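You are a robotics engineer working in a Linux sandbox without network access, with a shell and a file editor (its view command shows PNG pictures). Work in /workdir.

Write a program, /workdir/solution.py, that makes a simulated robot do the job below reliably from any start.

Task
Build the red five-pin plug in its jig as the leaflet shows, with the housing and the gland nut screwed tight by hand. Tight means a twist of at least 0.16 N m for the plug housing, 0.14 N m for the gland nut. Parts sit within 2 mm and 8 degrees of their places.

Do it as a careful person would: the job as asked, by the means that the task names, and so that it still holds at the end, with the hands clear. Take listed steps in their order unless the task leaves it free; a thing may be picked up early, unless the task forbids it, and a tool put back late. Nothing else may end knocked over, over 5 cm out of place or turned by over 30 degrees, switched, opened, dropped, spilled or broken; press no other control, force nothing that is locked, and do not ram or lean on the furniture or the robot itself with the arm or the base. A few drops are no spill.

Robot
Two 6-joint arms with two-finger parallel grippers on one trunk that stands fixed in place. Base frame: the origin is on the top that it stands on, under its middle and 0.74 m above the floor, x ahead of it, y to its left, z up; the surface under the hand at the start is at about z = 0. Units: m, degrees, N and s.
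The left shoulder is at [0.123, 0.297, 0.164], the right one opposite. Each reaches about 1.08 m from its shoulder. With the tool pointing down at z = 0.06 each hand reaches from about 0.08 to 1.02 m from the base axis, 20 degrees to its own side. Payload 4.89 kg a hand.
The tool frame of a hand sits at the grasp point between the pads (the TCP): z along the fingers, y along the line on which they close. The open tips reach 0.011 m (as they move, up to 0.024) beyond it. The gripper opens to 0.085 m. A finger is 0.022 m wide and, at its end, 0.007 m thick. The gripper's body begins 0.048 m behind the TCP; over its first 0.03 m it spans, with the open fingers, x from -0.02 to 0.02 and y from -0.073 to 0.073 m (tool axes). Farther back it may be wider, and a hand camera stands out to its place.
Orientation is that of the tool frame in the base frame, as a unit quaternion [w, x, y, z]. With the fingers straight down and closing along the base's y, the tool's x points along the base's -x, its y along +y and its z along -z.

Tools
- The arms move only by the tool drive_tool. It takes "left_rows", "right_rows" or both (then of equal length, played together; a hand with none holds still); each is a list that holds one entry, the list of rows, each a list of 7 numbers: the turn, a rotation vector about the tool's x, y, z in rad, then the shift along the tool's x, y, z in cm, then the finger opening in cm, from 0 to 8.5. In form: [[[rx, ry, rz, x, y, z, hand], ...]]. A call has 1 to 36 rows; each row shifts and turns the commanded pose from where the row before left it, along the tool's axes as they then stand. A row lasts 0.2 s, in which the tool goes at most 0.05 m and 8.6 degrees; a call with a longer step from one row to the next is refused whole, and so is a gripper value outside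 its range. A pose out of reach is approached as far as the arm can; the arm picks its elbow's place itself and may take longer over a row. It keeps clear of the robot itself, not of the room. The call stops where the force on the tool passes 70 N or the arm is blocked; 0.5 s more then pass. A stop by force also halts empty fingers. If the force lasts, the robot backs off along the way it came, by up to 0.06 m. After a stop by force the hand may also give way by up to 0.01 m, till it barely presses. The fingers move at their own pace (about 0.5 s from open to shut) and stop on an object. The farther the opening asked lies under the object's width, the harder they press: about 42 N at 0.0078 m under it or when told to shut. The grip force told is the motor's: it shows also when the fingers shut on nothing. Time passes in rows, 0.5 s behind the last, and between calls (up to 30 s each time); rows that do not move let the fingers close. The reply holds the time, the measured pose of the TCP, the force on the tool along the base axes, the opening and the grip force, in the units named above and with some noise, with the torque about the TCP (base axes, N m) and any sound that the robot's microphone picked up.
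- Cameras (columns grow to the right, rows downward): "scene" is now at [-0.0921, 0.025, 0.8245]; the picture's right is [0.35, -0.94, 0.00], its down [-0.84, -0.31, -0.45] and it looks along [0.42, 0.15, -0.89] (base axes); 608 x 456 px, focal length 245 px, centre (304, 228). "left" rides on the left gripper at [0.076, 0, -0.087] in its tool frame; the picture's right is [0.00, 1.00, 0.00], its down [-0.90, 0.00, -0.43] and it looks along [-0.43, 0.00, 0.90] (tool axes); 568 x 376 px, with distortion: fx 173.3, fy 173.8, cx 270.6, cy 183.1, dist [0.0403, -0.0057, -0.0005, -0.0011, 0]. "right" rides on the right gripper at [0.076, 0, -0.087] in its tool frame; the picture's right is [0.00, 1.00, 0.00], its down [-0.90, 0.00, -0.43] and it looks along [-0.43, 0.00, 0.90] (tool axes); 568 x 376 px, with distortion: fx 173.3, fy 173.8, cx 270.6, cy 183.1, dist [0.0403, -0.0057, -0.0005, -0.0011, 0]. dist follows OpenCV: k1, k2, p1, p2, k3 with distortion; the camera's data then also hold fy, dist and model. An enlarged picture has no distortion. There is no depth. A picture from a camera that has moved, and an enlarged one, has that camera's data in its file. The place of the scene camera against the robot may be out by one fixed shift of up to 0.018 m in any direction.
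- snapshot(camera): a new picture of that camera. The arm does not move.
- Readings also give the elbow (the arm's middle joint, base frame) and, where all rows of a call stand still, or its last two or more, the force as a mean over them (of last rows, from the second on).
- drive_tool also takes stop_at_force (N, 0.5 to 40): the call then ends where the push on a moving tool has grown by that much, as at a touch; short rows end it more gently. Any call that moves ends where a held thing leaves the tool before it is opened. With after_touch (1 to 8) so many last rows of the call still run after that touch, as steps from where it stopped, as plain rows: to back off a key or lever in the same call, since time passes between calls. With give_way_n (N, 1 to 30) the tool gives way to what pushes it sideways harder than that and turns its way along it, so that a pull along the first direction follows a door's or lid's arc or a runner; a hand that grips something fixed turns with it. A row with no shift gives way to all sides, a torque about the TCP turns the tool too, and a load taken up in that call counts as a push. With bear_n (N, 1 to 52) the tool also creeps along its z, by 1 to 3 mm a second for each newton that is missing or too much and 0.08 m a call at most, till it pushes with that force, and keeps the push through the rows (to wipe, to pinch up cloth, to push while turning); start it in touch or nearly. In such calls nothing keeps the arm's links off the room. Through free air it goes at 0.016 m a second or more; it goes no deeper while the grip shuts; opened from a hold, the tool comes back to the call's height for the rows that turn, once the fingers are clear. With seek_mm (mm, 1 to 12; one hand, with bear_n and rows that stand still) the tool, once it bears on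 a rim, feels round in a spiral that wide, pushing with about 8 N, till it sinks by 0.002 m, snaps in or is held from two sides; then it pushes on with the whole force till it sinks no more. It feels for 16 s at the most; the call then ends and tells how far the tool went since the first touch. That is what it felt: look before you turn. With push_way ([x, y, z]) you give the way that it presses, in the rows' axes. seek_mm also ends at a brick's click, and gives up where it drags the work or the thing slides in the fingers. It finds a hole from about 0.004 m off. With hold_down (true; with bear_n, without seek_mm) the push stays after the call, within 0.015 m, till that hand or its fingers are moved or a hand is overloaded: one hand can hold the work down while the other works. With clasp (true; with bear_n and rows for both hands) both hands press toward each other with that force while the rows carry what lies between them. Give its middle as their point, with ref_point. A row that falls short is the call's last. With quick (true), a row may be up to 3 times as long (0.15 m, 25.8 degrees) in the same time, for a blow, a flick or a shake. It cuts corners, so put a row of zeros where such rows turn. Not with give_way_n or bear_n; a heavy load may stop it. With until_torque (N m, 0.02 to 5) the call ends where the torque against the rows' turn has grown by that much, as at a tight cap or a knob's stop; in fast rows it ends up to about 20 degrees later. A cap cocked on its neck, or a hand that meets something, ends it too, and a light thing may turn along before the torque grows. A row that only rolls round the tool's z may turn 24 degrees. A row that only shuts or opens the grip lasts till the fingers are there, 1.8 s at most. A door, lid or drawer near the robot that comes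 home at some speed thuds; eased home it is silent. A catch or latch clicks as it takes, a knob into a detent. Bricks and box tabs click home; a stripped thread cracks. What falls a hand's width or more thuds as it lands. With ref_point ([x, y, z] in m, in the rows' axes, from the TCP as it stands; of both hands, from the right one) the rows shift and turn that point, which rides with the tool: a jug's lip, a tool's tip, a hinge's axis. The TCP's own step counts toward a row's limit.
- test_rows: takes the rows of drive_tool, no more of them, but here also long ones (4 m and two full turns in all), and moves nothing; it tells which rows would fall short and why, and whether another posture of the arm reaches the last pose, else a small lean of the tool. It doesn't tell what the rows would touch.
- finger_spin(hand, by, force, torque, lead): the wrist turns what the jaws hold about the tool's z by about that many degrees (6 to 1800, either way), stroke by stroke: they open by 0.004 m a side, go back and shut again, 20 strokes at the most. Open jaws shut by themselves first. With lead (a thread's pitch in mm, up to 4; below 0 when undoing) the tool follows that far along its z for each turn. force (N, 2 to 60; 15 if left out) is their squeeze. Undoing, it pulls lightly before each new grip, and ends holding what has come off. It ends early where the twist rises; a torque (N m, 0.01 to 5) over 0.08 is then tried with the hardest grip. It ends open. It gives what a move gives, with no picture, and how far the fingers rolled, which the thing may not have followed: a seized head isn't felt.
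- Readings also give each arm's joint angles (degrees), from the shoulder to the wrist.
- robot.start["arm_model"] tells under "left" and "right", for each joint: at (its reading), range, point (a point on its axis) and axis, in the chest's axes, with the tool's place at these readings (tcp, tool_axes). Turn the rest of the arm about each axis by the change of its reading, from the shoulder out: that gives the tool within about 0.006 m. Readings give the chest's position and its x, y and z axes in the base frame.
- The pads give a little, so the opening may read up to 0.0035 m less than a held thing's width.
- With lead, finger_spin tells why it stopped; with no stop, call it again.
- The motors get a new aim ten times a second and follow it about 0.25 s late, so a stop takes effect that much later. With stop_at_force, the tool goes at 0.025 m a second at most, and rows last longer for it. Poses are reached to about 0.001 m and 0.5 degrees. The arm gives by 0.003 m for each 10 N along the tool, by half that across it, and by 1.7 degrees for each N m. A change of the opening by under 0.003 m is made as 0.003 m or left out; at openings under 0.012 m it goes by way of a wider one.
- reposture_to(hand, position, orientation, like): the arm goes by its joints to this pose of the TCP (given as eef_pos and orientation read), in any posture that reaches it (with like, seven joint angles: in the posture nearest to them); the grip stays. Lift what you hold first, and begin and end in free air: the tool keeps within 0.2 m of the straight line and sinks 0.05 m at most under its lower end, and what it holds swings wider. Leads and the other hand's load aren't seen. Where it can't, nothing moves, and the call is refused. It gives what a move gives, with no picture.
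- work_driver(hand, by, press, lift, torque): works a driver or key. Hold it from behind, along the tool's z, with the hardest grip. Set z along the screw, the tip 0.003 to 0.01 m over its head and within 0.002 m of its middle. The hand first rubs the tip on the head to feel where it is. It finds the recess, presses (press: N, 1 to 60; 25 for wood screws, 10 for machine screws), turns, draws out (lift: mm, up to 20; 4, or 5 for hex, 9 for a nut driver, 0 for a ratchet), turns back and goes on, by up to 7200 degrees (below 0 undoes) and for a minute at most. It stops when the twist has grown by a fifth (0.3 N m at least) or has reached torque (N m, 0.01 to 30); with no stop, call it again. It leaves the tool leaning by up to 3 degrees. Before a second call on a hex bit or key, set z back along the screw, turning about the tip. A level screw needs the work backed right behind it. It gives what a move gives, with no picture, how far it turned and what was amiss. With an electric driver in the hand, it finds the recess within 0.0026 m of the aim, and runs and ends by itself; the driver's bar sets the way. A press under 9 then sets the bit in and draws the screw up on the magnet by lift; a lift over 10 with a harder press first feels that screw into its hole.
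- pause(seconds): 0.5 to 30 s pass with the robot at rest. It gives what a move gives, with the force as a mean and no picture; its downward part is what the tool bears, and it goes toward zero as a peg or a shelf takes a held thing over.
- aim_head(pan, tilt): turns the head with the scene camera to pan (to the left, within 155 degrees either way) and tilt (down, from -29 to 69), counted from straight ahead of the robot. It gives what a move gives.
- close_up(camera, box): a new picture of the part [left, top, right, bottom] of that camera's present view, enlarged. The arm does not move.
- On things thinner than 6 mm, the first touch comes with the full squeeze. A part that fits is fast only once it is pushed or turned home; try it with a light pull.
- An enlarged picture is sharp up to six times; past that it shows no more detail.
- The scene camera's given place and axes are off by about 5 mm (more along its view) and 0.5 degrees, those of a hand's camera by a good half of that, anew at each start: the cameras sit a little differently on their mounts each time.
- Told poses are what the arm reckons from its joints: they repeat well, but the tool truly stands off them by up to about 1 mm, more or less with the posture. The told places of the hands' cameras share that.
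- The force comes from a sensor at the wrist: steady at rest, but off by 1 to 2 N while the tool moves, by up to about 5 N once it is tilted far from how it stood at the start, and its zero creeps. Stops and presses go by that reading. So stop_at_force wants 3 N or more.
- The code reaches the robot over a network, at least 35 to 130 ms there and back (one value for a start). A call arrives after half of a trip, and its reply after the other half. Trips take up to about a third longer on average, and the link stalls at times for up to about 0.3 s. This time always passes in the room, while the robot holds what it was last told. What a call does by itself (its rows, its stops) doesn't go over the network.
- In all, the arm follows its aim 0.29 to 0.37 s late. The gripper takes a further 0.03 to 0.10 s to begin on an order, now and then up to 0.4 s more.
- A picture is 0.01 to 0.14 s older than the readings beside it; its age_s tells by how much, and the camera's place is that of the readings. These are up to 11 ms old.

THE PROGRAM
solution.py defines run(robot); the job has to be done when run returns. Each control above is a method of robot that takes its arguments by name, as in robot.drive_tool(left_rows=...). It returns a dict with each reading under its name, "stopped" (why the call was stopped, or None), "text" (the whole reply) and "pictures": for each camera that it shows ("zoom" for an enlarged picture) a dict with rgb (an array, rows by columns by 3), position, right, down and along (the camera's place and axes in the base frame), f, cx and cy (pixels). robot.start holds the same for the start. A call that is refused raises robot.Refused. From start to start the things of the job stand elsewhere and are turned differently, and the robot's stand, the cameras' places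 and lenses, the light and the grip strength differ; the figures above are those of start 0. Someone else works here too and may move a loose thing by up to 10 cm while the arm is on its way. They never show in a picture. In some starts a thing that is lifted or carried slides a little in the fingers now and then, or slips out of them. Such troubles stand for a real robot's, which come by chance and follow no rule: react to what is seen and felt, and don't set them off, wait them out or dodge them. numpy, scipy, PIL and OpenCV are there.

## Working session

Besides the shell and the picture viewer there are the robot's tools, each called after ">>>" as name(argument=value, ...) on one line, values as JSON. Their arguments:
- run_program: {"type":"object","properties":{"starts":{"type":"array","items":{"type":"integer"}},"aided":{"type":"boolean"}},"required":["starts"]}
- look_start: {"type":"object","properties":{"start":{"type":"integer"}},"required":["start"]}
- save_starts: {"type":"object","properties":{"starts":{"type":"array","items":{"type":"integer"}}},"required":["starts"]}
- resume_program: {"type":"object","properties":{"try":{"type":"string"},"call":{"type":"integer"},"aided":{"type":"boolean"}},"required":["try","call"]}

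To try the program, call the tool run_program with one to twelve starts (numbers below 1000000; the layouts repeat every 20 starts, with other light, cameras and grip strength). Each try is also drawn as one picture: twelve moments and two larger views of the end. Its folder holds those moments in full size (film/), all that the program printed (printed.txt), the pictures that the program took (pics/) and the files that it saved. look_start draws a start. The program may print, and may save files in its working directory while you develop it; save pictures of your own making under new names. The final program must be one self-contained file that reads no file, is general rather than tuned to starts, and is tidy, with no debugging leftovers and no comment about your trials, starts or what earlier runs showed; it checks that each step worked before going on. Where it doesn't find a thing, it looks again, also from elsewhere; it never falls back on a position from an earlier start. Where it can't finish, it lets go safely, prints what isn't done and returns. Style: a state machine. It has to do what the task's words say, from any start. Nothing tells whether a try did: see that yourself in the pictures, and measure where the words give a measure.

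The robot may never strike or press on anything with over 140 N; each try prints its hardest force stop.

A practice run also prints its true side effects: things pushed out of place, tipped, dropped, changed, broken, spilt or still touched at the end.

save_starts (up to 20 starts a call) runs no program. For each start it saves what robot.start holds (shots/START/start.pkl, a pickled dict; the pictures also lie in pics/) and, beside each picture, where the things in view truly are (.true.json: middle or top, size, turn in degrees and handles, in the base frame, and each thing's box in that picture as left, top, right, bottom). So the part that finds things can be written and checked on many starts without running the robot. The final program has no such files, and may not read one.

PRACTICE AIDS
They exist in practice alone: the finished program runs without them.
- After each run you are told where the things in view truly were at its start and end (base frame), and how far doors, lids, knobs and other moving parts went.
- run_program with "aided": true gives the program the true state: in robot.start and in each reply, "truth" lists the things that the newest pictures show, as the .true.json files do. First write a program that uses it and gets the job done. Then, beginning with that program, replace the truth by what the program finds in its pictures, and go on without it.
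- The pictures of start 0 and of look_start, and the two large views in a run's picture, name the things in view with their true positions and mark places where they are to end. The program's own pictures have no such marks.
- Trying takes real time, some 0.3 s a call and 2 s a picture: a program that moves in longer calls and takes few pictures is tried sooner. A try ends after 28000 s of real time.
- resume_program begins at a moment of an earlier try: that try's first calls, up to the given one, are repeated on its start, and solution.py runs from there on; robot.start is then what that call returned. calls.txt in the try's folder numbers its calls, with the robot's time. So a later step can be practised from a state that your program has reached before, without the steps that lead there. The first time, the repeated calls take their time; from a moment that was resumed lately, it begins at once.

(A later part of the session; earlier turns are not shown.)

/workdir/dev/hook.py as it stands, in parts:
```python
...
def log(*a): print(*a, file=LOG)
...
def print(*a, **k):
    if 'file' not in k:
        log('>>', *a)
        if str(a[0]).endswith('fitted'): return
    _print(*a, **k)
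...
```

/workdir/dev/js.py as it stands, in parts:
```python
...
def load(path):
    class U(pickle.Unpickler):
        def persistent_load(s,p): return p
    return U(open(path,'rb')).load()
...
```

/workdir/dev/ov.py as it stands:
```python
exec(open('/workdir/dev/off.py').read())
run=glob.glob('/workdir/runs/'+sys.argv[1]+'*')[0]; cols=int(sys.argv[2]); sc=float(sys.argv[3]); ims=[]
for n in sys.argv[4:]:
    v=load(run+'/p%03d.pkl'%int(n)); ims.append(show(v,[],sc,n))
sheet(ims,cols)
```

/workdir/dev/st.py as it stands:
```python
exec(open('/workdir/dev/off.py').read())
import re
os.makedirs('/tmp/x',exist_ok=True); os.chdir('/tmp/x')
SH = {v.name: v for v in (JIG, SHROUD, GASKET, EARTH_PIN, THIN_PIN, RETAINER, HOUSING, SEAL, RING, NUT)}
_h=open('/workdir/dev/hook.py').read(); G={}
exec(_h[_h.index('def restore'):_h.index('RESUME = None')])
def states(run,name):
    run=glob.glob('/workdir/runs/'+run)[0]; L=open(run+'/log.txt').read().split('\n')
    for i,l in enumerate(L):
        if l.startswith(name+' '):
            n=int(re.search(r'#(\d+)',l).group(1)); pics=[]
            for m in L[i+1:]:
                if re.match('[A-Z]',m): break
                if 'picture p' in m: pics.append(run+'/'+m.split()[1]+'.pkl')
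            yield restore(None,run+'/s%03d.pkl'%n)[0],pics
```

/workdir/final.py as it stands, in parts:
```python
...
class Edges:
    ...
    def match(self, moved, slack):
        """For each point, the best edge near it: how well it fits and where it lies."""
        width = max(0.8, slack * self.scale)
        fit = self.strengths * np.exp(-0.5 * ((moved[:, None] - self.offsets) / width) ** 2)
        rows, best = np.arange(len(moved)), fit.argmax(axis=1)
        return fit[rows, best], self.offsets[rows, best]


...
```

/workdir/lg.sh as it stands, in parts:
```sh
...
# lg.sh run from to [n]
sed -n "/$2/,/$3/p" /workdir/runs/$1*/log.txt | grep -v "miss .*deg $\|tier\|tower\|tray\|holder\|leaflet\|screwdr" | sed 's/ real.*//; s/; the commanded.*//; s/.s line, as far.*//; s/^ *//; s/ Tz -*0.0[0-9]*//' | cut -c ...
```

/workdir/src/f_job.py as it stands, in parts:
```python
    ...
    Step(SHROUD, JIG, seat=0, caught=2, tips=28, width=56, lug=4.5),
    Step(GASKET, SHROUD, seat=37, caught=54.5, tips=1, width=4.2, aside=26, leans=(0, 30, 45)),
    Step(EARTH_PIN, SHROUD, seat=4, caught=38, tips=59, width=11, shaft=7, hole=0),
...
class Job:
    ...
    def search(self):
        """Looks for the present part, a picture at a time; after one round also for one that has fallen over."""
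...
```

```bash
cd /workdir && d=$(echo runs/051_start160*) && echo $d && grep -n "state\|STATE" $d/log.txt | head -5; sed -n 1,400p $d/log.txt | grep -n "gasket" | head; cat dev/hook.py
```

```text
runs/051_start160
82:      seen gasket 2.64 [233.6 366.4   4. ] yaw 0.0 tilt 0.0
127:SEARCH [gasket] #76 real 257 cpu 51
128:APPROACH [gasket] #76 real 257 cpu 51
133:      seen gasket 2.52 [234.1 367.3   4. ] yaw 0.0 tilt 0.0
134:PICK [gasket] #89 real 276 cpu 53
143:CARRY [gasket] #94 real 289 cpu 54
146:LINE_UP [gasket] #96 real 299 cpu 54
148:      fit gasket [2, 1, 3, 1.5, 3, 0] moved [1.1 0.2 2.3] -> [301.  150.2  86.6] yaw 0.0 tilt 2.0 support 0.72
149:      fit gasket [6, 1.5, 9, 3, 14, 0] moved [1.1 0.5 3.3] -> [301.  150.5  87.6] yaw -0.4 tilt 4.0 support 0.75
150:INSERT [gasket] #97 real 301 cpu 54


# ======== development hook ========
import pickle, time, traceback, sys, os
np.set_printoptions(precision=1, suppress=True, linewidth=200)
LOG = open('log.txt', 'w', buffering=1); T0 = time.time(); G = dict(n=0, pic=0, truth={}, quiet=0)
def log(*a): print(*a, file=LOG)
def desc(f): return '%s yaw %.1f tilt %.1f' % (origin(f), bearing(f[:3, 0]), tilt(f))
class Spy:
    def __init__(s, r): s.r = r; s.start = r.start; s.Refused = r.Refused
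    def __getattr__(s, name):
        def call(**k):
            try: r = getattr(s.r, name)(**k)
            except s.r.Refused as e: log('   REFUSED', name, e); raise
            G['n'] += 1; G['reply'] = r
            if name == 'test_rows':
                if 'fall short' in r['text']:
                    G['short'] = G.get('short', 0) + 1
                    if G.get('why'): log('      SHORT', list(k)[0][0], len(list(k.values())[0][0]), r['text'][:260].replace('\n', ' '))
                return r
            if name == 'close_up': G['picture'] = r['pictures']['zoom']
            else:
                h = k.get('hand') or ('left' if 'left_rows' in k else 'right')
                extra = [l for l in r['text'].split('\n') if not l.startswith(('left', 'right', 'time', 'chest', 'head', 'stopped', 'truth', 'stops so far'))]
                log('   #%d %.0fs %s %s' % (G['n'], r['time_s'], name[:5], h[0]), np.array(r[h + '_eef_pos']) * 1000, 'gap %.1f' % (r[h + '_finger_gap'] * 1000),
                    'F', r[h + '_wrist_force'], 'Tz', r[h + '_torque'][2], (r['stopped'] or '').replace('the commanded pose now lies on the row', '').replace('the force on the tool changed by as much as was asked', 'TOUCH')[:150], str(extra)[:200] if extra else '')
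            if name == 'close_up': G['now'] = r.get('truth') or []
            return r
        return call
_look = Arm.look
def look(self, point, size):
    v = _look(self, point, size); G['pic'] += 1; v.id = G['pic']
    pickle.dump(dict(picture=G['picture'], tcp=origin(self.tool), gap=self.gap, mount=self.mount, truth=G['now'], jig=self.jig, held=G['job'].held), open('p%03d.pkl' % v.id, 'wb'))
    log('   picture p%03d' % v.id, 'at', np.array(point))
    for t in G['now']:
        key = (t['name'], tuple(t['centre']), t.get('tilt'))
        if key not in G['truth']:
            G['truth'][key] = 1; log('      TRUE', t['name'], np.array(t['centre']) * 1000, 'yaw', t.get('yaw'), 'tilt', t.get('tilt'), t.get('foot_top_z'))
    return v
Arm.look = look
def quiet(f):
    def g(*a, **k):
        G['quiet'] += 1
        try: return f(*a, **k)
        finally: G['quiet'] -= 1
    return g
_fit = fit_pose
def fit_pose(views, shape, frame, freedom, *a, **k):
    f, s = _fit(views, shape, frame, freedom, *a, **k)
    if not G['quiet']: log('      fit', shape.name, list(freedom), 'moved', origin(f) - origin(frame), '->', desc(f), 'support %.2f' % s)
    return f, s
measure = quiet(measure)
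_cal = quiet(calibrate)
def calibrate(views, jig):
    r = _cal(views, jig); log('      mount', r[0].round(2).tolist(), desc(r[1]), 'misfit %.2f' % r[2]); return r
_survey = quiet(Bench.survey)
def survey(self, *a, **k):
    r = _survey(self, *a, **k)
    for x in r: log('      seen', x.shape.name, '%.2f' % x.score, desc(x.frame))
    return r
Bench.survey = survey
_plan = Job.plan
def plan(self, *a, **k):
    r = _plan(self, *a, **k)
    if r is None: log('      plan none lean X'); return r
    t = a[0].frame @ r; log('      plan', self.arm.side, 'heading %.0f lean %.0f' % (heading(t), 180 - tilt(t)), 'shorts', G.pop('short', 0)); return r
Job.plan = plan
_move = Arm.move
def move(self, *t, **k):
    r = _move(self, *t, **k); e = inverse(t[-1]) @ self.tool
    log('      miss', origin(self.tool) - origin(t[-1]), '%.1f deg' % np.linalg.norm(rotation_vector(e)), '' if r else 'FAILED'); return r
Arm.move = move
Job.DEFAULTS = dict(tight=False, choice=None, place=None, last_seen=None, fallen=False, viewpoints=[], leads=[])
_ff = quiet(fit_fallen)
def fit_fallen(views, shape, *a):
    r = _ff(views, shape, *a); log('      fallen %.2f' % r.score, apply(r.frame, shape.middle), 'tilt %.1f toward %.0f' % (tilt(r.frame), bearing(r.frame[:3, 2]))); return r
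_leads = Bench.leads
def leads(self, *a):
    r = _leads(self, *a); log('      leads', np.array(r).round().tolist()); return r
Bench.leads = leads
def hd(t): return '%s h %.0f pitch %.0f roll %.0f' % (origin(t), heading(t), np.degrees(np.arcsin(-t[2, 0] * -1)), np.degrees(np.arcsin(t[2, 1])))
_take = Job.take
def take(self, tool, *a):
    log('      take', self.arm.side, hd(tool), 'shorts', G.pop('short', 0)); return _take(self, tool, *a)
Job.take = take
_sd = Job.set_down
def sd(self):
    f = self.place @ self.held; log('      place', hd(self.place), 'part tilt %.0f' % tilt(f)); return _sd(self)
Job.set_down = sd
_fos = quiet(Job.find_on_seat)
def fos(self, v):
    f, s = _fos(self, v); log('      on seat', origin(f) - origin(self.seat(self.arm)), 'tilt %.1f high %.0f support %.2f' % (tilt(f), bearing(-f[:3, 2]), s)); return f, s
Job.find_on_seat = fos
SH = {v.name: v for v in (JIG, SHROUD, GASKET, EARTH_PIN, THIN_PIN, RETAINER, HOUSING, SEAL, RING, NUT)}
def snap(job, name):
    class P(pickle.Pickler):
        def persistent_id(s, o):
            if isinstance(o, Shape): return ('shape', o.name)
            if isinstance(o, Step): return ('step', [i for i, x in enumerate(STEPS) if x is o][0])
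            if isinstance(o, Sighting): return ('sighting', (o.score, o.shape.name, o.frame))
            if isinstance(o, Arm): return ('arm', o.side)
    arms = {a.side: {k: ({x: y for x, y in v.items() if x != 'pictures'} if k == 'reply' else v) for k, v in vars(a).items() if k != 'robot'} for a in job.arms}
    for d in arms.values(): d['lens'] = dict(d['lens'], rgb=np.zeros(d['lens']['rgb'].shape[:2] + (0,)))
    P(open('s%03d.pkl' % G['n'], 'wb')).dump((name, {k: v for k, v in vars(job).items() if k not in ('robot', 'bench', 'raise_hands')}, {k: v for k, v in vars(job.bench).items() if k != 'cells'}, arms, G['pic']))
def restore(robot, path):
    arms = {s: Arm.__new__(Arm) for s in ('left', 'right')}; seen = {}
    class U(pickle.Unpickler):
        def persistent_load(s, p):
            k, v = p
            if k == 'sighting': return seen.setdefault(v[2].tobytes(), Sighting(v[0], SH[v[1]], v[2]))
            return SH[v] if k == 'shape' else STEPS[v] if k == 'step' else arms[v]
    name, j, b, a, G['pic'] = U(open(path, 'rb')).load()
    for s in arms: vars(arms[s]).update(a[s], robot=robot); vars(arms[s]).setdefault('winding', a[s].get('yaw')); vars(arms[s]).setdefault('wall', j['jig'][0, 3] + Bench.WALL if j['jig'] is not None else np.inf)
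    job = Job.__new__(Job); vars(job).update(getattr(Job, 'DEFAULTS', {})); vars(job).update(j, robot=robot, bench=Bench()); vars(job.bench).update(b)
    G['n'] = int(path[-7:-4]); return job, name
RESUME = None
def state(name):
    f = getattr(Job, name)
    def g(self, *a):
        log('%s [%s] #%d real %.0f cpu %.0f' % (name.upper(), self.todo[0].shape.name if self.todo else '', G['n'], time.time() - T0, time.process_time())); snap(self, name); return f(self, *a)
    setattr(Job, name, g)
for n in 'raise_hands find_jig calibrate_cameras search approach pick carry line_up insert release screw inspect press unscrew lost finish give_up set_down examine retrieve'.split():
    if hasattr(Job, n): state(n)
_print = print
def print(*a, **k):
    if 'file' not in k:
        log('>>', *a)
        if str(a[0]).endswith('fitted'): return
    _print(*a, **k)
def run(robot):
    if RESUME:
        job, name = restore(Spy(robot), RESUME[0]); job.raise_hands = getattr(job, RESUME[1] or name)
    else: job = Job(Spy(robot))
    G['job'] = job
    try: job.run()
    except Exception: log(traceback.format_exc()); _print(traceback.format_exc()[-400:])
    _print('real %.0f s, pictures %d' % (time.time() - T0, G['pic']))
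```

```bash
cd /workdir && sed -n 127,260p runs/051_start160/log.txt | grep -v "miss .*deg $\|tier\|tower\|tray\|holder\|leaflet\|screwdr" | sed 's/ real.*//; s/; the commanded.*//; s/.s line, as far.*//; s/^ *//; s/ Tz -*0.0[0-9]*//' | cut -c1-150; ls runs/051_start160/p0*.pkl | head -0
```

```text
SEARCH [gasket] #76
APPROACH [gasket] #76
plan left heading 0 lean 30 shorts 10
#88 151s drive l [239.6 392.   99.4] gap 85.1 F [0.0, -1.4, 0.3] Tz -0.1  
picture p021 at [233.6 366.4   7.7]
seen gasket 2.52 [234.1 367.3   4. ] yaw 0.0 tilt 0.0
PICK [gasket] #89
take left [240.2 393.3  31.6] h 0 pitch 30 roll 0 shorts 0
#90 153s drive l [240.8 393.4  99.4] gap 17.9 F [-0.2, -1.9, 0.8] Tz -0.14  
#91 157s drive l [240.  393.4  37.3] gap 17.9 F [0.1, -1.6, 0.4] Tz -0.11  
#92 159s drive l [240.  393.2  30.5] gap 17.9 F [0.1, -1.9, 0.8] Tz -0.12 stopped in row 8 (left hand): TOUCH; 
#93 160s drive l [239.9 393.3  31.4] gap 17.9 F [-0.1, -1.7, 0.0] Tz -0.12  
#94 161s drive l [239.9 393.3  31.4] gap 3.0 F [-0.2, -1.8, 0.1] Tz -0.12  
CARRY [gasket] #94
#96 166s drive l [306.  175.9 112. ] gap 3.0 F [0.1, -1.3, 0.4] Tz -0.1  
LINE_UP [gasket] #96
picture p022 at [299.9 150.   87.9]
fit gasket [2, 1, 3, 1.5, 3, 0] moved [1.1 0.2 2.3] -> [301.  150.2  86.6] yaw 0.0 tilt 2.0 support 0.72
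fit gasket [6, 1.5, 9, 3, 14, 0] moved [1.1 0.5 3.3] -> [301.  150.5  87.6] yaw -0.4 tilt 4.0 support 0.75
INSERT [gasket] #97
#98 167s drive l [304.  175.6 101.6] gap 3.0 F [0.0, -1.5, 0.5] Tz -0.1  
#99 168s drive l [303.2 176.3  92.3] gap 3.0 F [0.5, -0.9, 1.1]  
#100 169s drive l [303.6 175.3  93.3] gap 3.0 F [-0.1, -1.4, 0.4]  
#101 170s drive l [303.3 175.6  91.1] gap 3.0 F [-0.1, -1.0, 0.6] stopped in row 3 (left hand): TOUCH; 
#102 172s drive l [303.5 175.5 112.2] gap 3.0 F [0.0, -1.1, -0.3]  
LINE_UP [gasket] #102
picture p023 at [300.2 149.8  91.5]
fit gasket [2, 1, 3, 1.5, 3, 0] moved [-0.2 -0.1  0.7] -> [300.  149.7  88.5] yaw -0.4 tilt 0.3 support 0.76
fit gasket [6, 1.5, 9, 3, 14, 0] moved [-0.2 -0.1  0.7] -> [300.  149.7  88.5] yaw -0.3 tilt 0.6 support 0.74
INSERT [gasket] #103
#104 173s drive l [304.6 175.9 101.1] gap 3.0 F [0.0, -1.5, 0.6]  
#105 174s drive l [303.7 176.3  92.2] gap 3.0 F [0.3, -2.1, 0.8] Tz -0.11  
#106 175s drive l [303.8 175.9  91.4] gap 3.0 F [-0.1, -1.4, 0.6] stopped in row 2 (left hand): TOUCH; 
#107 177s drive l [303.5 176.  111.9] gap 3.0 F [0.4, -1.9, 0.3] Tz -0.13  
LINE_UP [gasket] #107
picture p024 at [300.1 150.2  91.8]
fit gasket [2, 1, 3, 1.5, 3, 0] moved [0.  0.  0.1] -> [300.1 150.3  88.2] yaw -0.3 tilt 0.3 support 0.74
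fit gasket [6, 1.5, 9, 3, 14, 0] moved [0.  0.  0.1] -> [300.1 150.3  88.2] yaw -0.2 tilt 0.5 support 0.73
INSERT [gasket] #108
#109 178s drive l [304.7 177.3 100.6] gap 3.0 F [0.2, -1.4, 0.9]  
#110 179s drive l [303.7 176.4  92.6] gap 3.0 F [0.0, -1.4, 0.2]  
#111 180s drive l [304.2 176.6  91.1] gap 3.0 F [0.2, -1.3, 2.0] stopped in row 3 (left hand): TOUCH; 
#112 182s drive l [304.4 176.6 112.3] gap 3.0 F [0.0, -0.9, 0.4]  
LINE_UP [gasket] #112
picture p025 at [301.2 151.   92.1]
fit gasket [2, 1, 3, 1.5, 3, 0] moved [ 0. -0. -0.] -> [301.3 151.   88.4] yaw -0.0 tilt 0.3 support 0.76
fit gasket [6, 1.5, 9, 3, 14, 0] moved [ 0.  -0.1 -0.1] -> [301.3 151.   88.4] yaw 0.0 tilt 0.2 support 0.75
INSERT [gasket] #113
#114 183s drive l [302.6 175.7 100.4] gap 3.0 F [0.2, -0.9, 1.0]  
#115 184s drive l [302.5 175.8  92.7] gap 3.0 F [0.4, -1.5, 1.0]  
#116 185s drive l [303.3 176.1  91.2] gap 3.0 F [1.0, -1.4, 0.5] stopped in row 3 (left hand): TOUCH; 
#117 187s drive l [302.6 175.7 112.3] gap 3.0 F [0.3, -1.1, -0.4]  
LINE_UP [gasket] #117
picture p026 at [299.4 150.1  92.1]
fit gasket [2, 1, 3, 1.5, 3, 0] moved [-0.   0.   0.1] -> [299.5 150.1  88.5] yaw 0.0 tilt 0.1 support 0.74
fit gasket [6, 1.5, 9, 3, 14, 0] moved [-0.   0.   0.1] -> [299.4 150.1  88.5] yaw 0.1 tilt 0.2 support 0.74
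INSERT [gasket] #118
#119 189s drive l [304.6 174.5 100.8] gap 3.0 F [-0.3, -1.6, 0.8]  
#120 190s drive l [304.3 176.   92.3] gap 3.0 F [0.1, -1.5, 0.8]  
#121 191s drive l [304.3 176.1  91.3] gap 3.0 F [0.8, -1.0, 1.5] stopped in row 3 (left hand): TOUCH; 
#122 192s drive l [304.4 175.7 112. ] gap 3.0 F [0.0, -1.5, 0.3] Tz -0.1  
LINE_UP [gasket] #122
picture p027 at [301.2 150.1  91.9]
fit gasket [2, 1, 3, 1.5, 3, 0] moved [-0.1 -0.1  0.6] -> [301.1 150.   88.8] yaw 0.2 tilt 0.4 support 0.75
fit gasket [6, 1.5, 9, 3, 14, 0] moved [-0.2 -0.1  0.5] -> [301.1 150.   88.7] yaw 0.4 tilt 0.8 support 0.75
INSERT [gasket] #123
SET_DOWN [gasket] #123
place [240.2 393.3  31.6] h 0 pitch 30 roll 0 part tilt 5
#124 197s drive l [240.7 393.7  44.6] gap 3.0 F [0.6, -1.6, 0.6]  
#125 199s drive l [240.8 393.   31.6] gap 3.0 F [0.7, -0.9, 1.2] stopped in row 8 (left hand): TOUCH; 
#126 200s drive l [240.8 393.   31.5] gap 16.7 F [0.7, -1.0, 0.9]  
#127 202s drive l [240.5 392.6  99.9] gap 16.7 F [0.1, -1.1, 0.3]  
SEARCH [gasket] #127
#129 206s drive l [372.9 368.6 315.3] gap 85.1 F [0.2, -0.7, 0.3]  
picture p028 at [235.8 367.5   0. ]
seen gasket 2.64 [234.1 365.4   4. ] yaw 0.0 tilt 0.0
seen housing 2.41 [327.7 436.    4. ] yaw 0.0 tilt 0.0
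seen gland nut 2.50 [246.8 452.5   4. ] yaw 0.0 tilt 0.0
leads [[233.0, 366.0, 5.0]]
SEARCH [gasket] #130
EXAMINE [gasket] #130
#132 220s drive l [272.5 432.8  85. ] gap 85.1 F [-0.4, -1.8, -0.5]  
picture p029 at [233.3 365.5   4.8]
#135 225s drive l [358.7 365.7  85.3] gap 85.1 F [0.1, -1.4, 0.7]  
picture p030 at [233.3 365.5   4.8]
#138 229s drive l [272.6 299.   84.2] gap 85.1 F [1.0, -0.5, 2.5]  
picture p031 at [233.3 365.5   4.8]
fallen 2.00 [235.4 366.2   7.8] tilt 1.5 toward -10
plan left heading 0 lean 30 shorts 10
APPROACH [gasket] #150
plan left heading 0 lean 30 shorts 10
#162 253s drive l [241.3 339.8 100.1] gap 85.1 F [0.1, -1.6, 0.5]  
picture p032 at [235.5 366.3   7.7]
seen gasket 2.60 [235.1 366.2   4. ] yaw 0.0 tilt 0.0
PICK [gasket] #163
take left [241.2 340.2  31.6] h 0 pitch 30 roll 0 shorts 0
#164 256s drive l [241.3 339.8 100. ] gap 17.9 F [0.4, -1.9, 0.8] Tz -0.11  
#165 260s drive l [241.3 340.2  37.5] gap 17.9 F [0.3, -1.5, 0.9] Tz -0.1  
#166 262s drive l [241.5 340.3  30.3] gap 17.9 F [0.2, -2.0, 1.0] Tz -0.13 stopped in row 8 (left hand): TOUCH; 
#167 263s drive l [241.3 340.2  31.4] gap 17.9 F [0.1, -1.8, 0.7] Tz -0.12  
#168 264s drive l [241.3 340.2  31.4] gap 3.0 F [0.3, -2.1, 0.6] Tz -0.14  
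CARRY [gasket] #168
#170 268s drive l [306.8 124.4 112.4] gap 3.0 F [0.2, -1.9, 0.3] Tz -0.12  
LINE_UP [gasket] #170
```

```bash
cd /workdir && sed -n 260,290p runs/051_start160/log.txt | grep -v "miss .*deg $\|tier\|tower\|tray\|holder\|leaflet\|screwdr" | sed 's/ real.*//; s/; the commanded.*//; s/.s line, as far.*//; s/^ *//; s/ Tz -*0.0[0-9]*//' | cut -c1-150; sed -n 100,126p runs/051_start160/log.txt | cut -c1-170; python3 dev/ov.py 051_start160 2 0.9 22 24 33 34
```

```text
LINE_UP [gasket] #170
picture p033 at [300.7 150.4  88.4]
fit gasket [2, 1, 3, 1.5, 3, 0] moved [0.9 0.8 0.8] -> [301.6 151.2  85.5] yaw -0.0 tilt 0.7 support 0.79
fit gasket [6, 1.5, 9, 3, 14, 0] moved [0.9 0.8 0.8] -> [301.6 151.1  85.6] yaw 0.0 tilt 1.0 support 0.80
INSERT [gasket] #171
#172 270s drive l [304.9 123.1 103.9] gap 3.0 F [0.8, -1.7, 0.5] Tz -0.11  
#173 271s drive l [304.9 123.3  95.7] gap 3.0 F [-0.1, -1.6, 0.4]  
#174 272s drive l [305.2 122.9  91.5] gap 3.0 F [0.4, -2.3, 0.7] Tz -0.13 stopped in row 4 (left hand): TOUCH; 
RELEASE [gasket] #174
#175 273s drive l [304.3 122.7  92.3] gap 3.0 F [-0.2, -1.5, 0.1] Tz -0.11  
#176 274s drive l [304.3 122.6  92.2] gap 12.9 F [0.0, -1.8, 0.1] Tz -0.12  
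#177 275s drive l [304.9 123.2 109.4] gap 12.9 F [0.6, -1.8, -0.6] Tz -0.13  
INSPECT [gasket] #177
#178 277s drive l [300.8 149.6 110.1] gap 85.1 F [-0.4, -0.8, 0.2]  
picture p034 at [300.5 150.2  52.6]
on seat [-0.2  0.4  0.6] tilt 0.2 high 168 support 0.65
fit gasket [1.5, 1.5, 0, 0, 0, 0] moved [0.  0.4 0. ] -> [300.5 150.6  48.7] yaw -179.6 tilt 0.0 support 0.63
>> gasket: fitted
SEARCH [earth pin] #179
APPROACH [earth pin] #179
#180 285s drive l [341.1 529.4 331. ] gap 85.1 F [-0.2, -0.4, 0.1]  
plan right heading -90 lean 15 shorts 14
#196 293s drive r [133.8 106.  120.1] gap 85.1 F [0.1, 0.1, 0.8]  
picture p035 at [134.  108.8  62. ]
      miss [ 0.3 -0.4 -0.2] 0.3 deg 
   #65 124s drive l [318.  351.5  51.7] gap 70.3 F [-0.8, -0.2, 0.3] Tz 0.0  
   #66 126s drive l [318.  351.5  52. ] gap 55.1 F [-0.8, -0.1, 1.0] Tz 0.0  
CARRY [shroud] #66 real 221 cpu 44
   #68 130s drive l [299.8 150.  132.8] gap 55.1 F [-0.6, 0.5, -0.6] Tz 0.01  
      miss [-0.4 -0.2 -0.2] 0.3 deg 
LINE_UP [shroud] #68 real 229 cpu 44
   picture p019 at [299.8 150.1 111.3]
      fit shroud [2, 1, 3, 1.5, 3, 4] moved [0.1 0.  0.2] -> [299.9 150.2  85. ] yaw 179.9 tilt 0.4 support 0.68
      fit shroud [6, 1.5, 9, 3, 14, 4] moved [0.1 0.  0.2] -> [299.9 150.2  85. ] yaw 179.9 tilt 0.4 support 0.68
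INSERT [shroud] #69 real 235 cpu 46
   #70 134s drive l [299.9 149.6  86.4] gap 55.1 F [-0.4, 1.0, 0.8] Tz -0.02  
      miss [ 0.1 -0.1  0.8] 0.2 deg 
   #71 134s drive l [299.7 149.5  77.5] gap 55.1 F [-0.5, -0.4, 0.3] Tz 0.01  
      miss [-0.1 -0.2 -0.1] 0.2 deg 
   #72 137s drive l [300.  149.3  60. ] gap 55.1 F [-0.4, -0.7, 1.1] Tz 0.02 stopped in row 9 (left hand): TOUCH; 's line, as far along as the tool got 
RELEASE [shroud] #72 real 247 cpu 46
   #73 138s drive l [300.  149.3  60. ] gap 69.2 F [-0.8, -1.0, 0.6] Tz 0.01  
   #74 139s drive l [299.5 149.9 109.6] gap 69.2 F [-0.9, 0.0, 0.5] Tz -0.01  
      miss [-0.2  0.3 -0.1] 0.2 deg 
INSPECT [shroud] #74 real 250 cpu 46
   #75 140s drive l [300.7 150.4 110. ] gap 85.1 F [-0.8, 0.1, 0.2] Tz -0.01  
      miss [0.5 0.2 0.3] 0.6 deg 
   picture p020 at [300.2 150.2  48.8]
      on seat [-0.3 -0.3  0.7] tilt 0.4 high -136 support 0.65
      fit shroud [1.5, 1.5, 0, 0, 0, 4] moved [ 0.3  0.1 -0. ] -> [300.5 150.2  11.7] yaw -179.6 tilt 0.0 support 0.60
>> shroud: fitted
```

View /workdir/v.png

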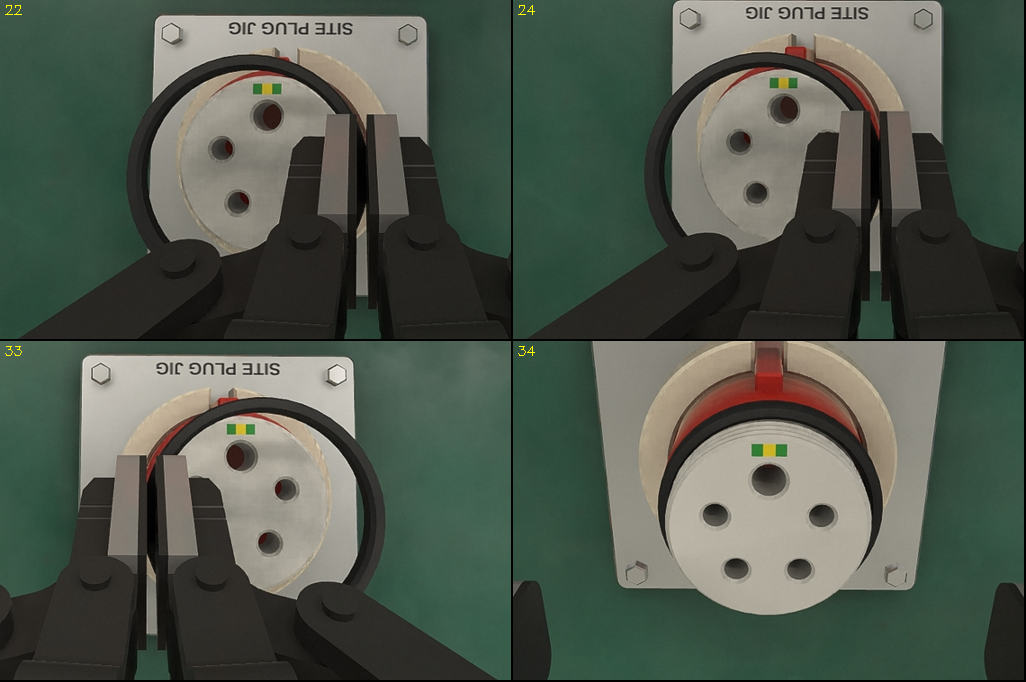

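```bash
cd /workdir && cat > dev/t40.py <<'EOF'
import re,glob
rows=[]
for f in sorted(glob.glob('runs/0[45]*_start*/log.txt')):
    L=open(f).read().split('\n'); lean=None; foot=None; hz=None; st=None; n=0
    for i,l in enumerate(L):
        m=re.match(r'([A-Z_]+) \[(.*?)\]',l)
        if m: st=(m.group(1),m.group(2))
        if not st or st[1]!='gasket': continue
        m=re.search(r'take \w+ .* pitch (-?\d+)',l)
        if m: lean=int(m.group(1))
        m=re.search(r'#\d+ \d+s drive \w \[\s*(\S+)\s+(\S+)\s+(\S+?)\s*\]',l)
        if m:
            z=float(m.group(3))
            if st[0]=='INSERT' and 'TOUCH' in l and foot is not None:
                nxt=[x for x in L[i:i+8] if re.match(r'[A-Z_]+ \[',x)]
                rows.append((lean,round(foot-(hz-z),1),z,f[5:17],nxt[0].split()[0] if nxt else ''))
            last=z
        m=re.search(r'fit gasket \[2, 1.*-> \[\s*(\S+)\s+(\S+)\s+(\S+?)\s*\]',l)
        if m and st[0]=='LINE_UP': foot=float(m.group(3)); hz=last
import collections, numpy as np
by=collections.defaultdict(list)
for r in rows: by[r[0]].append(r)
for k,v in sorted(by.items()):
    print(k,len(v),sorted(x[1] for x in v)); print([x for x in v if x[4]!='RELEASE'][:12])
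EOF
python3 dev/t40.py; sed -n '/^GASKET/,+3p;/^SHROUD/,+4p' src/b_shapes.py
```

```text
0 24 [63.6, 63.6, 63.7, 63.9, 64.0, 64.2, 64.2, 64.4, 64.4, 64.5, 64.7, 64.7, 64.7, 64.8, 65.0, 65.1, 65.2, 65.2, 65.5, 65.6, 65.8, 66.0, 66.1, 66.8]
[]
30 14 [63.2, 63.8, 63.9, 64.2, 64.6, 64.6, 65.0, 65.2, 65.7, 66.2, 67.3, 67.4, 67.5, 67.7]
[(30, 65.7, 91.1, '051_start160', 'LINE_UP'), (30, 67.7, 91.4, '051_start160', 'LINE_UP'), (30, 67.4, 91.1, '051_start160', 'LINE_UP'), (30, 67.3, 91.2, '051_start160', 'LINE_UP'), (30, 67.5, 91.3, '051_start160', 'LINE_UP')]
SHROUD = Shape("shroud", RED, [(28, 0), (28, 36.2), (27.3, 37), (24.6, 37), (24.8, 51.8), (23.7, 53)],
               [(25.2, 0), (25.2, 35), (0, 35)],
               holes=(4.0, 2.95, 2.95, 2.95, 2.95), lines=LABEL, top=(37, LIGHT), side=102)
GASKET = Shape("gasket", DARK, [(28.5, 1.8), (28.5, 5.5)], [(24.95, 1.8), (24.95, 5.5)], reversible=True)
GASKET = Shape("gasket", DARK, [(28.5, 1.8), (28.5, 5.5)], [(24.95, 1.8), (24.95, 5.5)], reversible=True)
EARTH_PIN = Pin("earth pin", 5.55, 3.5, 3.5)
EARTH_PIN = Pin("earth pin", 5.55, 3.5, 3.5)
THIN_PIN = Pin("thin pin", 4.35, 2.5, 2.3)
RETAINER = Shape("retainer", DARK, [(22, 0), (22.6, 0.8), (22.6, 10.2), (22, 11)], holes=(6.25, 5.1, 5.1, 5.1, 5.1),
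```

```bash
cd /workdir && grep -n "TRUE leaflet\|TRUE.*leaf" runs/051_start177/log.txt | cut -c1-150 | head; cat src/b_shapes.py | sed -n 100,167p
```

```text
            yield [circle(r, z, 20)[0] for r, z in self.bore]
        for middle, radius in self.holes:
            yield [circle(radius, z, 12, middle)[0] for z in (0, self.height)]


class Jig(Shape):
    """The jig; its frame is that of the shroud seated in it."""

    SECTOR = 90
    PLATE = 52.0
    FLOOR = 12.0
    SLOT = 4.1

    def __init__(self):
        self.corners = self.PLATE * np.array([[1, 1, 0], [-1, 1, 0], [-1, -1, 0], [1, -1, 0]]) - 0.8 * UP
        sides = [(0.93 * a + 0.07 * b, 0.07 * a + 0.93 * b) for a, b in zip(self.corners, np.roll(self.corners, 1, 0))]
        slot = [((30, y, z), (37, y, z)) for y in (-self.SLOT, self.SLOT) for z in (0, 13)]
        super().__init__("jig", LIGHT, [(38, 0), (38, 13), (37, 14)], [(28.5, 0), (28.5, 13), (29.5, 14)],
                         lines=sides + slot)
        x, y = self.points[:, :2].T
        keep = (x < 0) | (x > 40) | (np.abs(y) > self.SLOT - 0.1)
        self.points, self.tangents = self.points[keep], self.tangents[keep]
        plate = [(x, y, -2) for x, y in product(np.linspace(-self.PLATE, self.PLATE, 14), repeat=2)]
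        self.shell = np.vstack([self.shell, self.points[::2], plate])

    def contains(self, points, skin=0.25):
        return super().contains(points, skin) & ((points[..., 0] < 0) | (np.abs(points[..., 1]) > self.SLOT + skin))

    def sections(self):
        yield np.vstack([self.corners, self.corners - 6 * UP]), LIGHT

    def openings(self):
        return []


class Pin(Shape):
    """A pin; in its holder only the head shows well, and only the end of that looks like brass."""

    def __init__(self, name, head, shaft, bore):
        top, bore = [(head, 49), (head, 65.8), (head - 1.15, 67)], [(0, 56.5), (bore, 56.5), (bore, 67)]
        super().__init__(name, BRASS, [(shaft - 1.0, 0), (shaft, 2), (shaft, 49), *top], bore, side=88)
        self.plain = Shape(name, BRASS, top, bore)
        self.end = Shape(name, GLEAM, [(head, 66), (head, 67)])

    def attitudes(self):
        lying, leaning = product((70, 88, 106), range(0, 360, 8)), product((25, 48, 130, 155), range(0, 360, 20))
        return [turn(z=yaw) @ turn(y=slope) for slope, yaw in (*lying, *leaning)]


LABEL = [((x, -4.3, 53), (x, 4.3, 53)) for x in (19.3, 22.3)]
JIG = Jig()
SHROUD = Shape("shroud", RED, [(28, 0), (28, 36.2), (27.3, 37), (24.6, 37), (24.8, 51.8), (23.7, 53)],
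               [(25.2, 0), (25.2, 35), (0, 35)],
               holes=(4.0, 2.95, 2.95, 2.95, 2.95), lines=LABEL, top=(37, LIGHT), side=102)
GASKET = Shape("gasket", DARK, [(28.5, 1.8), (28.5, 5.5)], [(24.95, 1.8), (24.95, 5.5)], reversible=True)
EARTH_PIN = Pin("earth pin", 5.55, 3.5, 3.5)
THIN_PIN = Pin("thin pin", 4.35, 2.5, 2.3)
RETAINER = Shape("retainer", DARK, [(22, 0), (22.6, 0.8), (22.6, 10.2), (22, 11)], holes=(6.25, 5.1, 5.1, 5.1, 5.1),
                 reversible=True)
HOUSING = Shape("housing", RED, [(28.4, 0), (28.4, 31.2), (17.4, 52), (17.4, 54.5), (14.2, 56), (14.2, 62), (13.5, 63)],
                [(25, 0), (25, 30), (6.8, 50.6), (6.8, 54.5), (10.75, 54.5), (10.75, 62.2), (11.6, 63)], side=115)
SEAL = Shape("cable seal", DARK, [(10.3, 0.6), (10.3, 17.1), (9.8, 18)], [(5.45, 1), (5.45, 17), (6.7, 18)],
             reversible=True)
RING = Shape("clamp ring", LIGHT, [(13.2, 0.5), (13.1, 12)], [(10.7, 0.6), (10.6, 11.3), (11.4, 12)], reversible=True)
NUT = Shape("gland nut", LIGHT, [(18.5, 0.4), (18.4, 22), (15.6, 25)],
            [(14.2, 0), (14.2, 20.8), (6.95, 20.8), (6.95, 25)])
```

```bash
cd /workdir && sed -i 's/seat=37, caught=54.5/seat=37, caught=57/' src/f_job.py && awk '/^[A-Z_]+ \[/{st=$0} /#[0-9]+ [0-9]+s/{s=$0; gsub(/[\[\]]/," ",s); split(s,a," "); if (a[5]>440 && a[7]<330) print substr(st,1,30), $0}' runs/051_start177/log.txt | cut -c1-170 | head -40; grep -n "take \|place \|fallen " runs/051_start177/log.txt | cut -c1-120 | head -70
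```

```text
EXAMINE [earth pin] #190 real     #195 393s drive r [ 501.1 -251.6  114.4] gap 85.3 F [-0.8, 0.2, -1.0] Tz 0.0  
EXAMINE [earth pin] #208 real     #213 446s drive r [ 502.2 -249.8  114.3] gap 85.3 F [-0.2, -0.2, -0.5] Tz -0.01  
EXAMINE [earth pin] #220 real     #225 503s drive r [ 461.8 -320.9  114. ] gap 85.3 F [0.1, -0.4, -0.5] Tz 0.0  
EXAMINE [thin pin] #287 real 1    #292 681s drive r [ 491.9 -265.7  133.3] gap 85.3 F [-0.5, -0.1, -0.1] Tz 0.0  
EXAMINE [thin pin] #326 real 1    #331 768s drive r [ 499.7 -259.   132.9] gap 85.3 F [0.0, 0.5, -0.9] Tz -0.02  
EXAMINE [thin pin] #365 real 1    #370 860s drive r [ 486.9 -210.5  104.9] gap 85.3 F [-5.2, -2.1, 9.4] Tz 0.29  
98:      take left [251.5 146.3  52. ] h -0 pitch 0 roll 0 shorts 0
135:      take left [166.5 166.6  29.4] h 0 pitch 0 roll 0 shorts 0
209:      take right [  97.9 -122.4   87.5] h -30 pitch 0 roll 0 shorts 0
250:      fallen 2.20 [182.9 -83.8   5. ] tilt 88.2 toward -63
258:      take right [189.7 -96.9  27.5] h 117 pitch 2 roll 0 shorts 4
275:      fallen 2.25 [182.9 -83.9   5. ] tilt 88.0 toward -63
287:      take right [181.9 -81.8  27.4] h 117 pitch 2 roll 0 shorts 8
294:      place [ 401.1 -248.    27.4] h 60 pitch 2 roll 0 part tilt 88
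319:      fallen 1.99 [ 401.9 -249.6    3.4] tilt 87.6 toward -119
323:      take right [ 388.9 -272.7   29.3] h 61 pitch -28 roll 0 shorts 0
342:      fallen 0.67 [ 373.9 -304.     6. ] tilt 67.4 toward -121
361:      fallen 1.97 [ 362.  -324.     3.5] tilt 87.2 toward -119
365:      take right [ 351.  -343.4   29.7] h 61 pitch -17 roll 0 shorts 2
404:      take right [ 80.3 -64.9  87.5] h -30 pitch 0 roll 0 shorts 0
441:      fallen 2.39 [321.3  31.5   3.2] tilt 87.8 toward -159
445:      take right [299.8  23.3  26.1] h 21 pitch 2 roll 0 shorts 2
452:      place [ 388.4 -270.    26.1] h 60 pitch 2 roll 0 part tilt 88
478:      fallen 1.96 [ 400.1 -249.8    3.2] tilt 86.9 toward -121
490:      take right [ 401.5 -247.4   26.5] h 59 pitch 3 roll 0 shorts 9
497:      place [ 401.1 -258.    26.2] h 60 pitch 2 roll 0 part tilt 88
522:      fallen 1.95 [ 400.2 -260.     3.3] tilt 87.2 toward -120
534:      take right [ 386.8 -282.7   28.6] h 60 pitch -27 roll 0 shorts 9
541:      place [ 360.  -236.7   28. ] h 90 pitch -28 roll 0 part tilt 88
567:      fallen 1.88 [ 359.8 -209.1    3.4] tilt 90.3 toward -90
571:      take right [ 359.8 -240.8   26.7] h -90 pitch 40 roll 0 shorts 0
661:      take right [ 89.  -93.6  87.5] h 0 pitch 0 roll 0 shorts 0
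699:      fallen 2.28 [189.7 -14.   68.1] tilt 84.7 toward 51
703:      take right [213.2  15.1  91.9] h 51 pitch 5 roll 0 shorts 0
710:      place [330.  -28.8  25.3] h -90 pitch 8 roll 0 part tilt 88
734:      fallen 2.02 [327.3  10.    3.5] tilt 90.0 toward -91
738:      take right [326.7 -21.5  26.7] h -91 pitch 40 roll 0 shorts 0
850:      take right [ 115.4 -179.9   87.5] h -30 pitch 0 roll 0 shorts 0
892:      fallen 2.01 [169.  -90.7   2.6] tilt 87.0 toward 56
900:      take right [176.9 -78.8  26.9] h 56 pitch -3 roll 0 shorts 0
907:      place [ 360.  -104.6   26.3] h -90 pitch -2 roll 0 part tilt 88
930:      fallen 2.00 [356.9 -88.8   3.4] tilt 89.8 toward -91
934:      take right [ 356.3 -120.2   26.7] h -91 pitch 40 roll 0 shorts 0
1116:      take right [ 106.7 -150.9   87.5] h 0 pitch 0 roll 0 shorts 0
1144:      take right [ 106.8 -151.1   87.5] h -15 pitch 0 roll 0 shorts 0
```

```bash
cd /workdir && sed -n 548,600p runs/051_start177/log.txt | cut -c1-200; grep -i "leaf" runs/051_start177/*.txt runs/051_start177/*.json 2>/dev/null | cut -c1-300 | head -5
```

```text
SEARCH [thin pin] #362 real 1828 cpu 419
   #364 839s drive r [ 410.3 -209.5  339.9] gap 84.7 F [-0.8, -0.3, 0.4] Tz -0.01  
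      miss [ 0.5 -0.  -0.1] 0.2 deg 
   picture p063 at [ 359.8 -209.5    0. ]
      seen clamp ring 2.39 [ 262.8 -265.     4. ] yaw 0.0 tilt 0.0
      seen retainer 1.75 [ 254.2 -147.9    4. ] yaw -175.7 tilt 0.0
      seen cable seal 1.96 [ 259.  -213.1    4. ] yaw 0.0 tilt 0.0
      leads [[358.0, -211.0, 6.0]]
SEARCH [thin pin] #365 real 1866 cpu 429
EXAMINE [thin pin] #365 real 1866 cpu 429
   #367 854s drive r [ 357.9 -211.4  132.1] gap 84.7 F [0.7, -0.5, 0.3] Tz 0.01  
      miss [-0.5 -0.5 -0.4] 0.2 deg 
   picture p064 at [ 358.4 -210.9    6.4]
   #370 860s drive r [ 486.9 -210.5  104.9] gap 85.3 F [-5.2, -2.1, 9.4] Tz 0.29  
      miss [-0.8  0.4  2.6] 1.4 deg 
   picture p065 at [ 358.4 -210.9    6.4]
   #373 863s drive r [ 375.3 -238.2  127.3] gap 84.7 F [-0.1, -1.3, -0.5] Tz -0.04  
      miss [ 0.5  1.  -0.9] 1.1 deg 
   picture p066 at [ 358.4 -210.9    6.4]
      fallen 1.88 [ 359.8 -209.1    3.4] tilt 90.3 toward -90
RETRIEVE [thin pin] #374 real 1977 cpu 464
   #377 897s drive r [ 359.3 -240.5   56.6] gap 84.7 F [-0.7, 0.0, -0.7] Tz 0.0  
      miss [-0.5  0.3  0.6] 0.2 deg 
      take right [ 359.8 -240.8   26.7] h -90 pitch 40 roll 0 shorts 0
   #378 898s drive r [ 360.2 -240.8   55.6] gap 17.7 F [-0.7, 0.2, -0.6] Tz 0.01  
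      miss [ 0.4 -0.  -0.4] 0.2 deg 
   #379 900s drive r [ 360.  -240.7   32.4] gap 17.7 F [-0.7, -0.8, -0.5] Tz -0.01  
   #380 902s drive r [ 360.1 -240.7   25.5] gap 17.7 F [-1.1, -0.8, -0.5] Tz -0.03  
   #381 908s drive r [ 360.1 -240.7   25.6] gap 8.5 F [-0.3, -0.8, -1.0] Tz 0.02  
CARRY [thin pin] #381 real 2021 cpu 466
   #383 915s drive r [193.2 -18.4 167.6] gap 8.5 F [0.5, 0.2, -1.4] Tz 0.09  
      miss [0.9 0.1 0.2] 0.3 deg 
LINE_UP [thin pin] #383 real 2032 cpu 466
   picture p067 at [211.6  -8.1 136. ]
      fit thin pin [2, 1, 3, 1.5, 3, 0] moved [ 1.   1.  -0.1] -> [212.5  -7.1 102.5] yaw 30.1 tilt 1.0 support 0.76
      fit thin pin [6, 1.5, 9, 3, 14, 0] moved [ 2.3  1.7 -0. ] -> [213.7  -6.4 102.5] yaw 30.2 tilt 2.3 support 0.77
INSERT [thin pin] #384 real 2036 cpu 467
   #385 918s drive r [192.3 -19.1 160.4] gap 8.5 F [0.7, 1.3, -1.2] Tz 0.0  
      miss [-0.2 -0.4  0.4] 0.4 deg 
   #386 918s drive r [192.5 -18.7 152. ] gap 8.5 F [0.1, 0.7, -1.4] Tz 0.04  
      miss [ 0.  0. -0.] 0.4 deg 
   #387 923s drive r [192.4 -18.2 109.9] gap 8.5 F [0.3, 0.7, -1.9] Tz 0.05  
RELEASE [thin pin] #387 real 2044 cpu 467
   #388 924s drive r [192.4 -18.2 109.7] gap 21.1 F [-0.2, 0.9, -1.5] Tz -0.01  
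   #389 925s drive r [192.4 -18.4 127.8] gap 21.1 F [-0.2, 1.0, -1.7] Tz -0.06  
      miss [-0.   0.3  0.3] 0.3 deg 
INSPECT [thin pin] #389 real 2046 cpu 467
   #390 928s drive r [210.9  -8.4 127.6] gap 85.3 F [-0.1, -0.1, -0.8] Tz 0.0  
      miss [ 0.  -0.3  0.1] 0.1 deg 
   picture p068 at [210.9  -8.1  62.4]
      on seat [-0.5 -0.1  1.5] tilt 0.2 high -128 support 0.89
      fit thin pin [1.5, 1.5, 0, 0, 0, 0] moved [0.3 0.5 0. ] -> [211.2  -7.6  15.5] yaw 180.0 tilt 0.0 support 0.83
>> thin pin: fitted
```

```bash
cd /workdir && cat dev/t28.py | head -30; ls shots | head -30 | tr '\n' ' '; python3 - <<'EOF'
import json,glob
for f in glob.glob('/workdir/shots/17/**/*.true.json',recursive=True):
    for t in (lambda d: d if isinstance(d,list) else d.get('things',d))(json.load(open(f))):
        if isinstance(t,dict) and 'leaf' in t.get('name',''): print(f,t)
EOF
python3 dev/ov.py 051_start177 2 0.9 63 64 65 66
```

```text
exec(open('/workdir/dev/st.py').read())
def hd(t): return '%s h%.0f p%.0f r%.0f' % (origin(t).round().astype(int), heading(t), np.degrees(np.arcsin(t[2, 0])), np.degrees(np.arcsin(t[2, 1])))
for a in sys.argv[1:]:
    run,name,k=a.split(':'); j=[j for j,p in states(run,'RETRIEVE') if j.step.shape.name.startswith(name)][int(k)]; sh=j.step.shape
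    middle=apply(j.target.frame,sh.middle); axis=j.target.frame[:3,2]; j.bench.account_for(sh,shift(*middle))
    frame = standing(*middle, bearing(axis)) @ turn(y=tilt(j.target.frame)) @ shift(*-sh.middle)
    frame = shift(z=max(0, j.bench.floor_height(sh, shift(*middle)) - apply(frame, sh.points)[:, 2].min())) @ frame
    t=time.time(); R=j.rescues(frame); print(a,len(R),'%.0fs'%(time.time()-t),middle)
    for k,(choice,arm,tool,grip,slope) in enumerate(R[:3]):
        P=j.resting_places(arm,inverse(grip.hand),slope); print('  ',choice,hd(tool),slope,'room %.1f'%arm.room(tool,grip.width+9,j.obstacles(arm)),[hd(p) for p in P[:2]])
0 1 10 11 12 13 14 15 16 17 18 19 2 3 4 5 6 7 8 9 /workdir/shots/17/pics/000_scene.true.json {'name': 'five-pin plug leaflet', 'centre': [0.454, 0.052, 0.133], 'size': [0.42, 0.193, 0.265], 'yaw': -89.0, 'tilt': 0, 'foot_top_z': [0.0, 0.265], 'box': [212, 96, 352, 189]}
/workdir/shots/17/pics/000_right.true.json {'name': 'five-pin plug leaflet', 'centre': [0.454, 0.052, 0.133], 'size': [0.42, 0.193, 0.265], 'yaw': -89.0, 'tilt': 0, 'foot_top_z': [0.0, 0.265], 'box': [364, 57, 571, 196]}
/workdir/shots/17/pics/000_left.true.json {'name': 'five-pin plug leaflet', 'centre': [0.454, 0.052, 0.133], 'size': [0.42, 0.193, 0.265], 'yaw': -89.0, 'tilt': 0, 'foot_top_z': [0.0, 0.265], 'box': [-9, -1, 571, 135]}
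```

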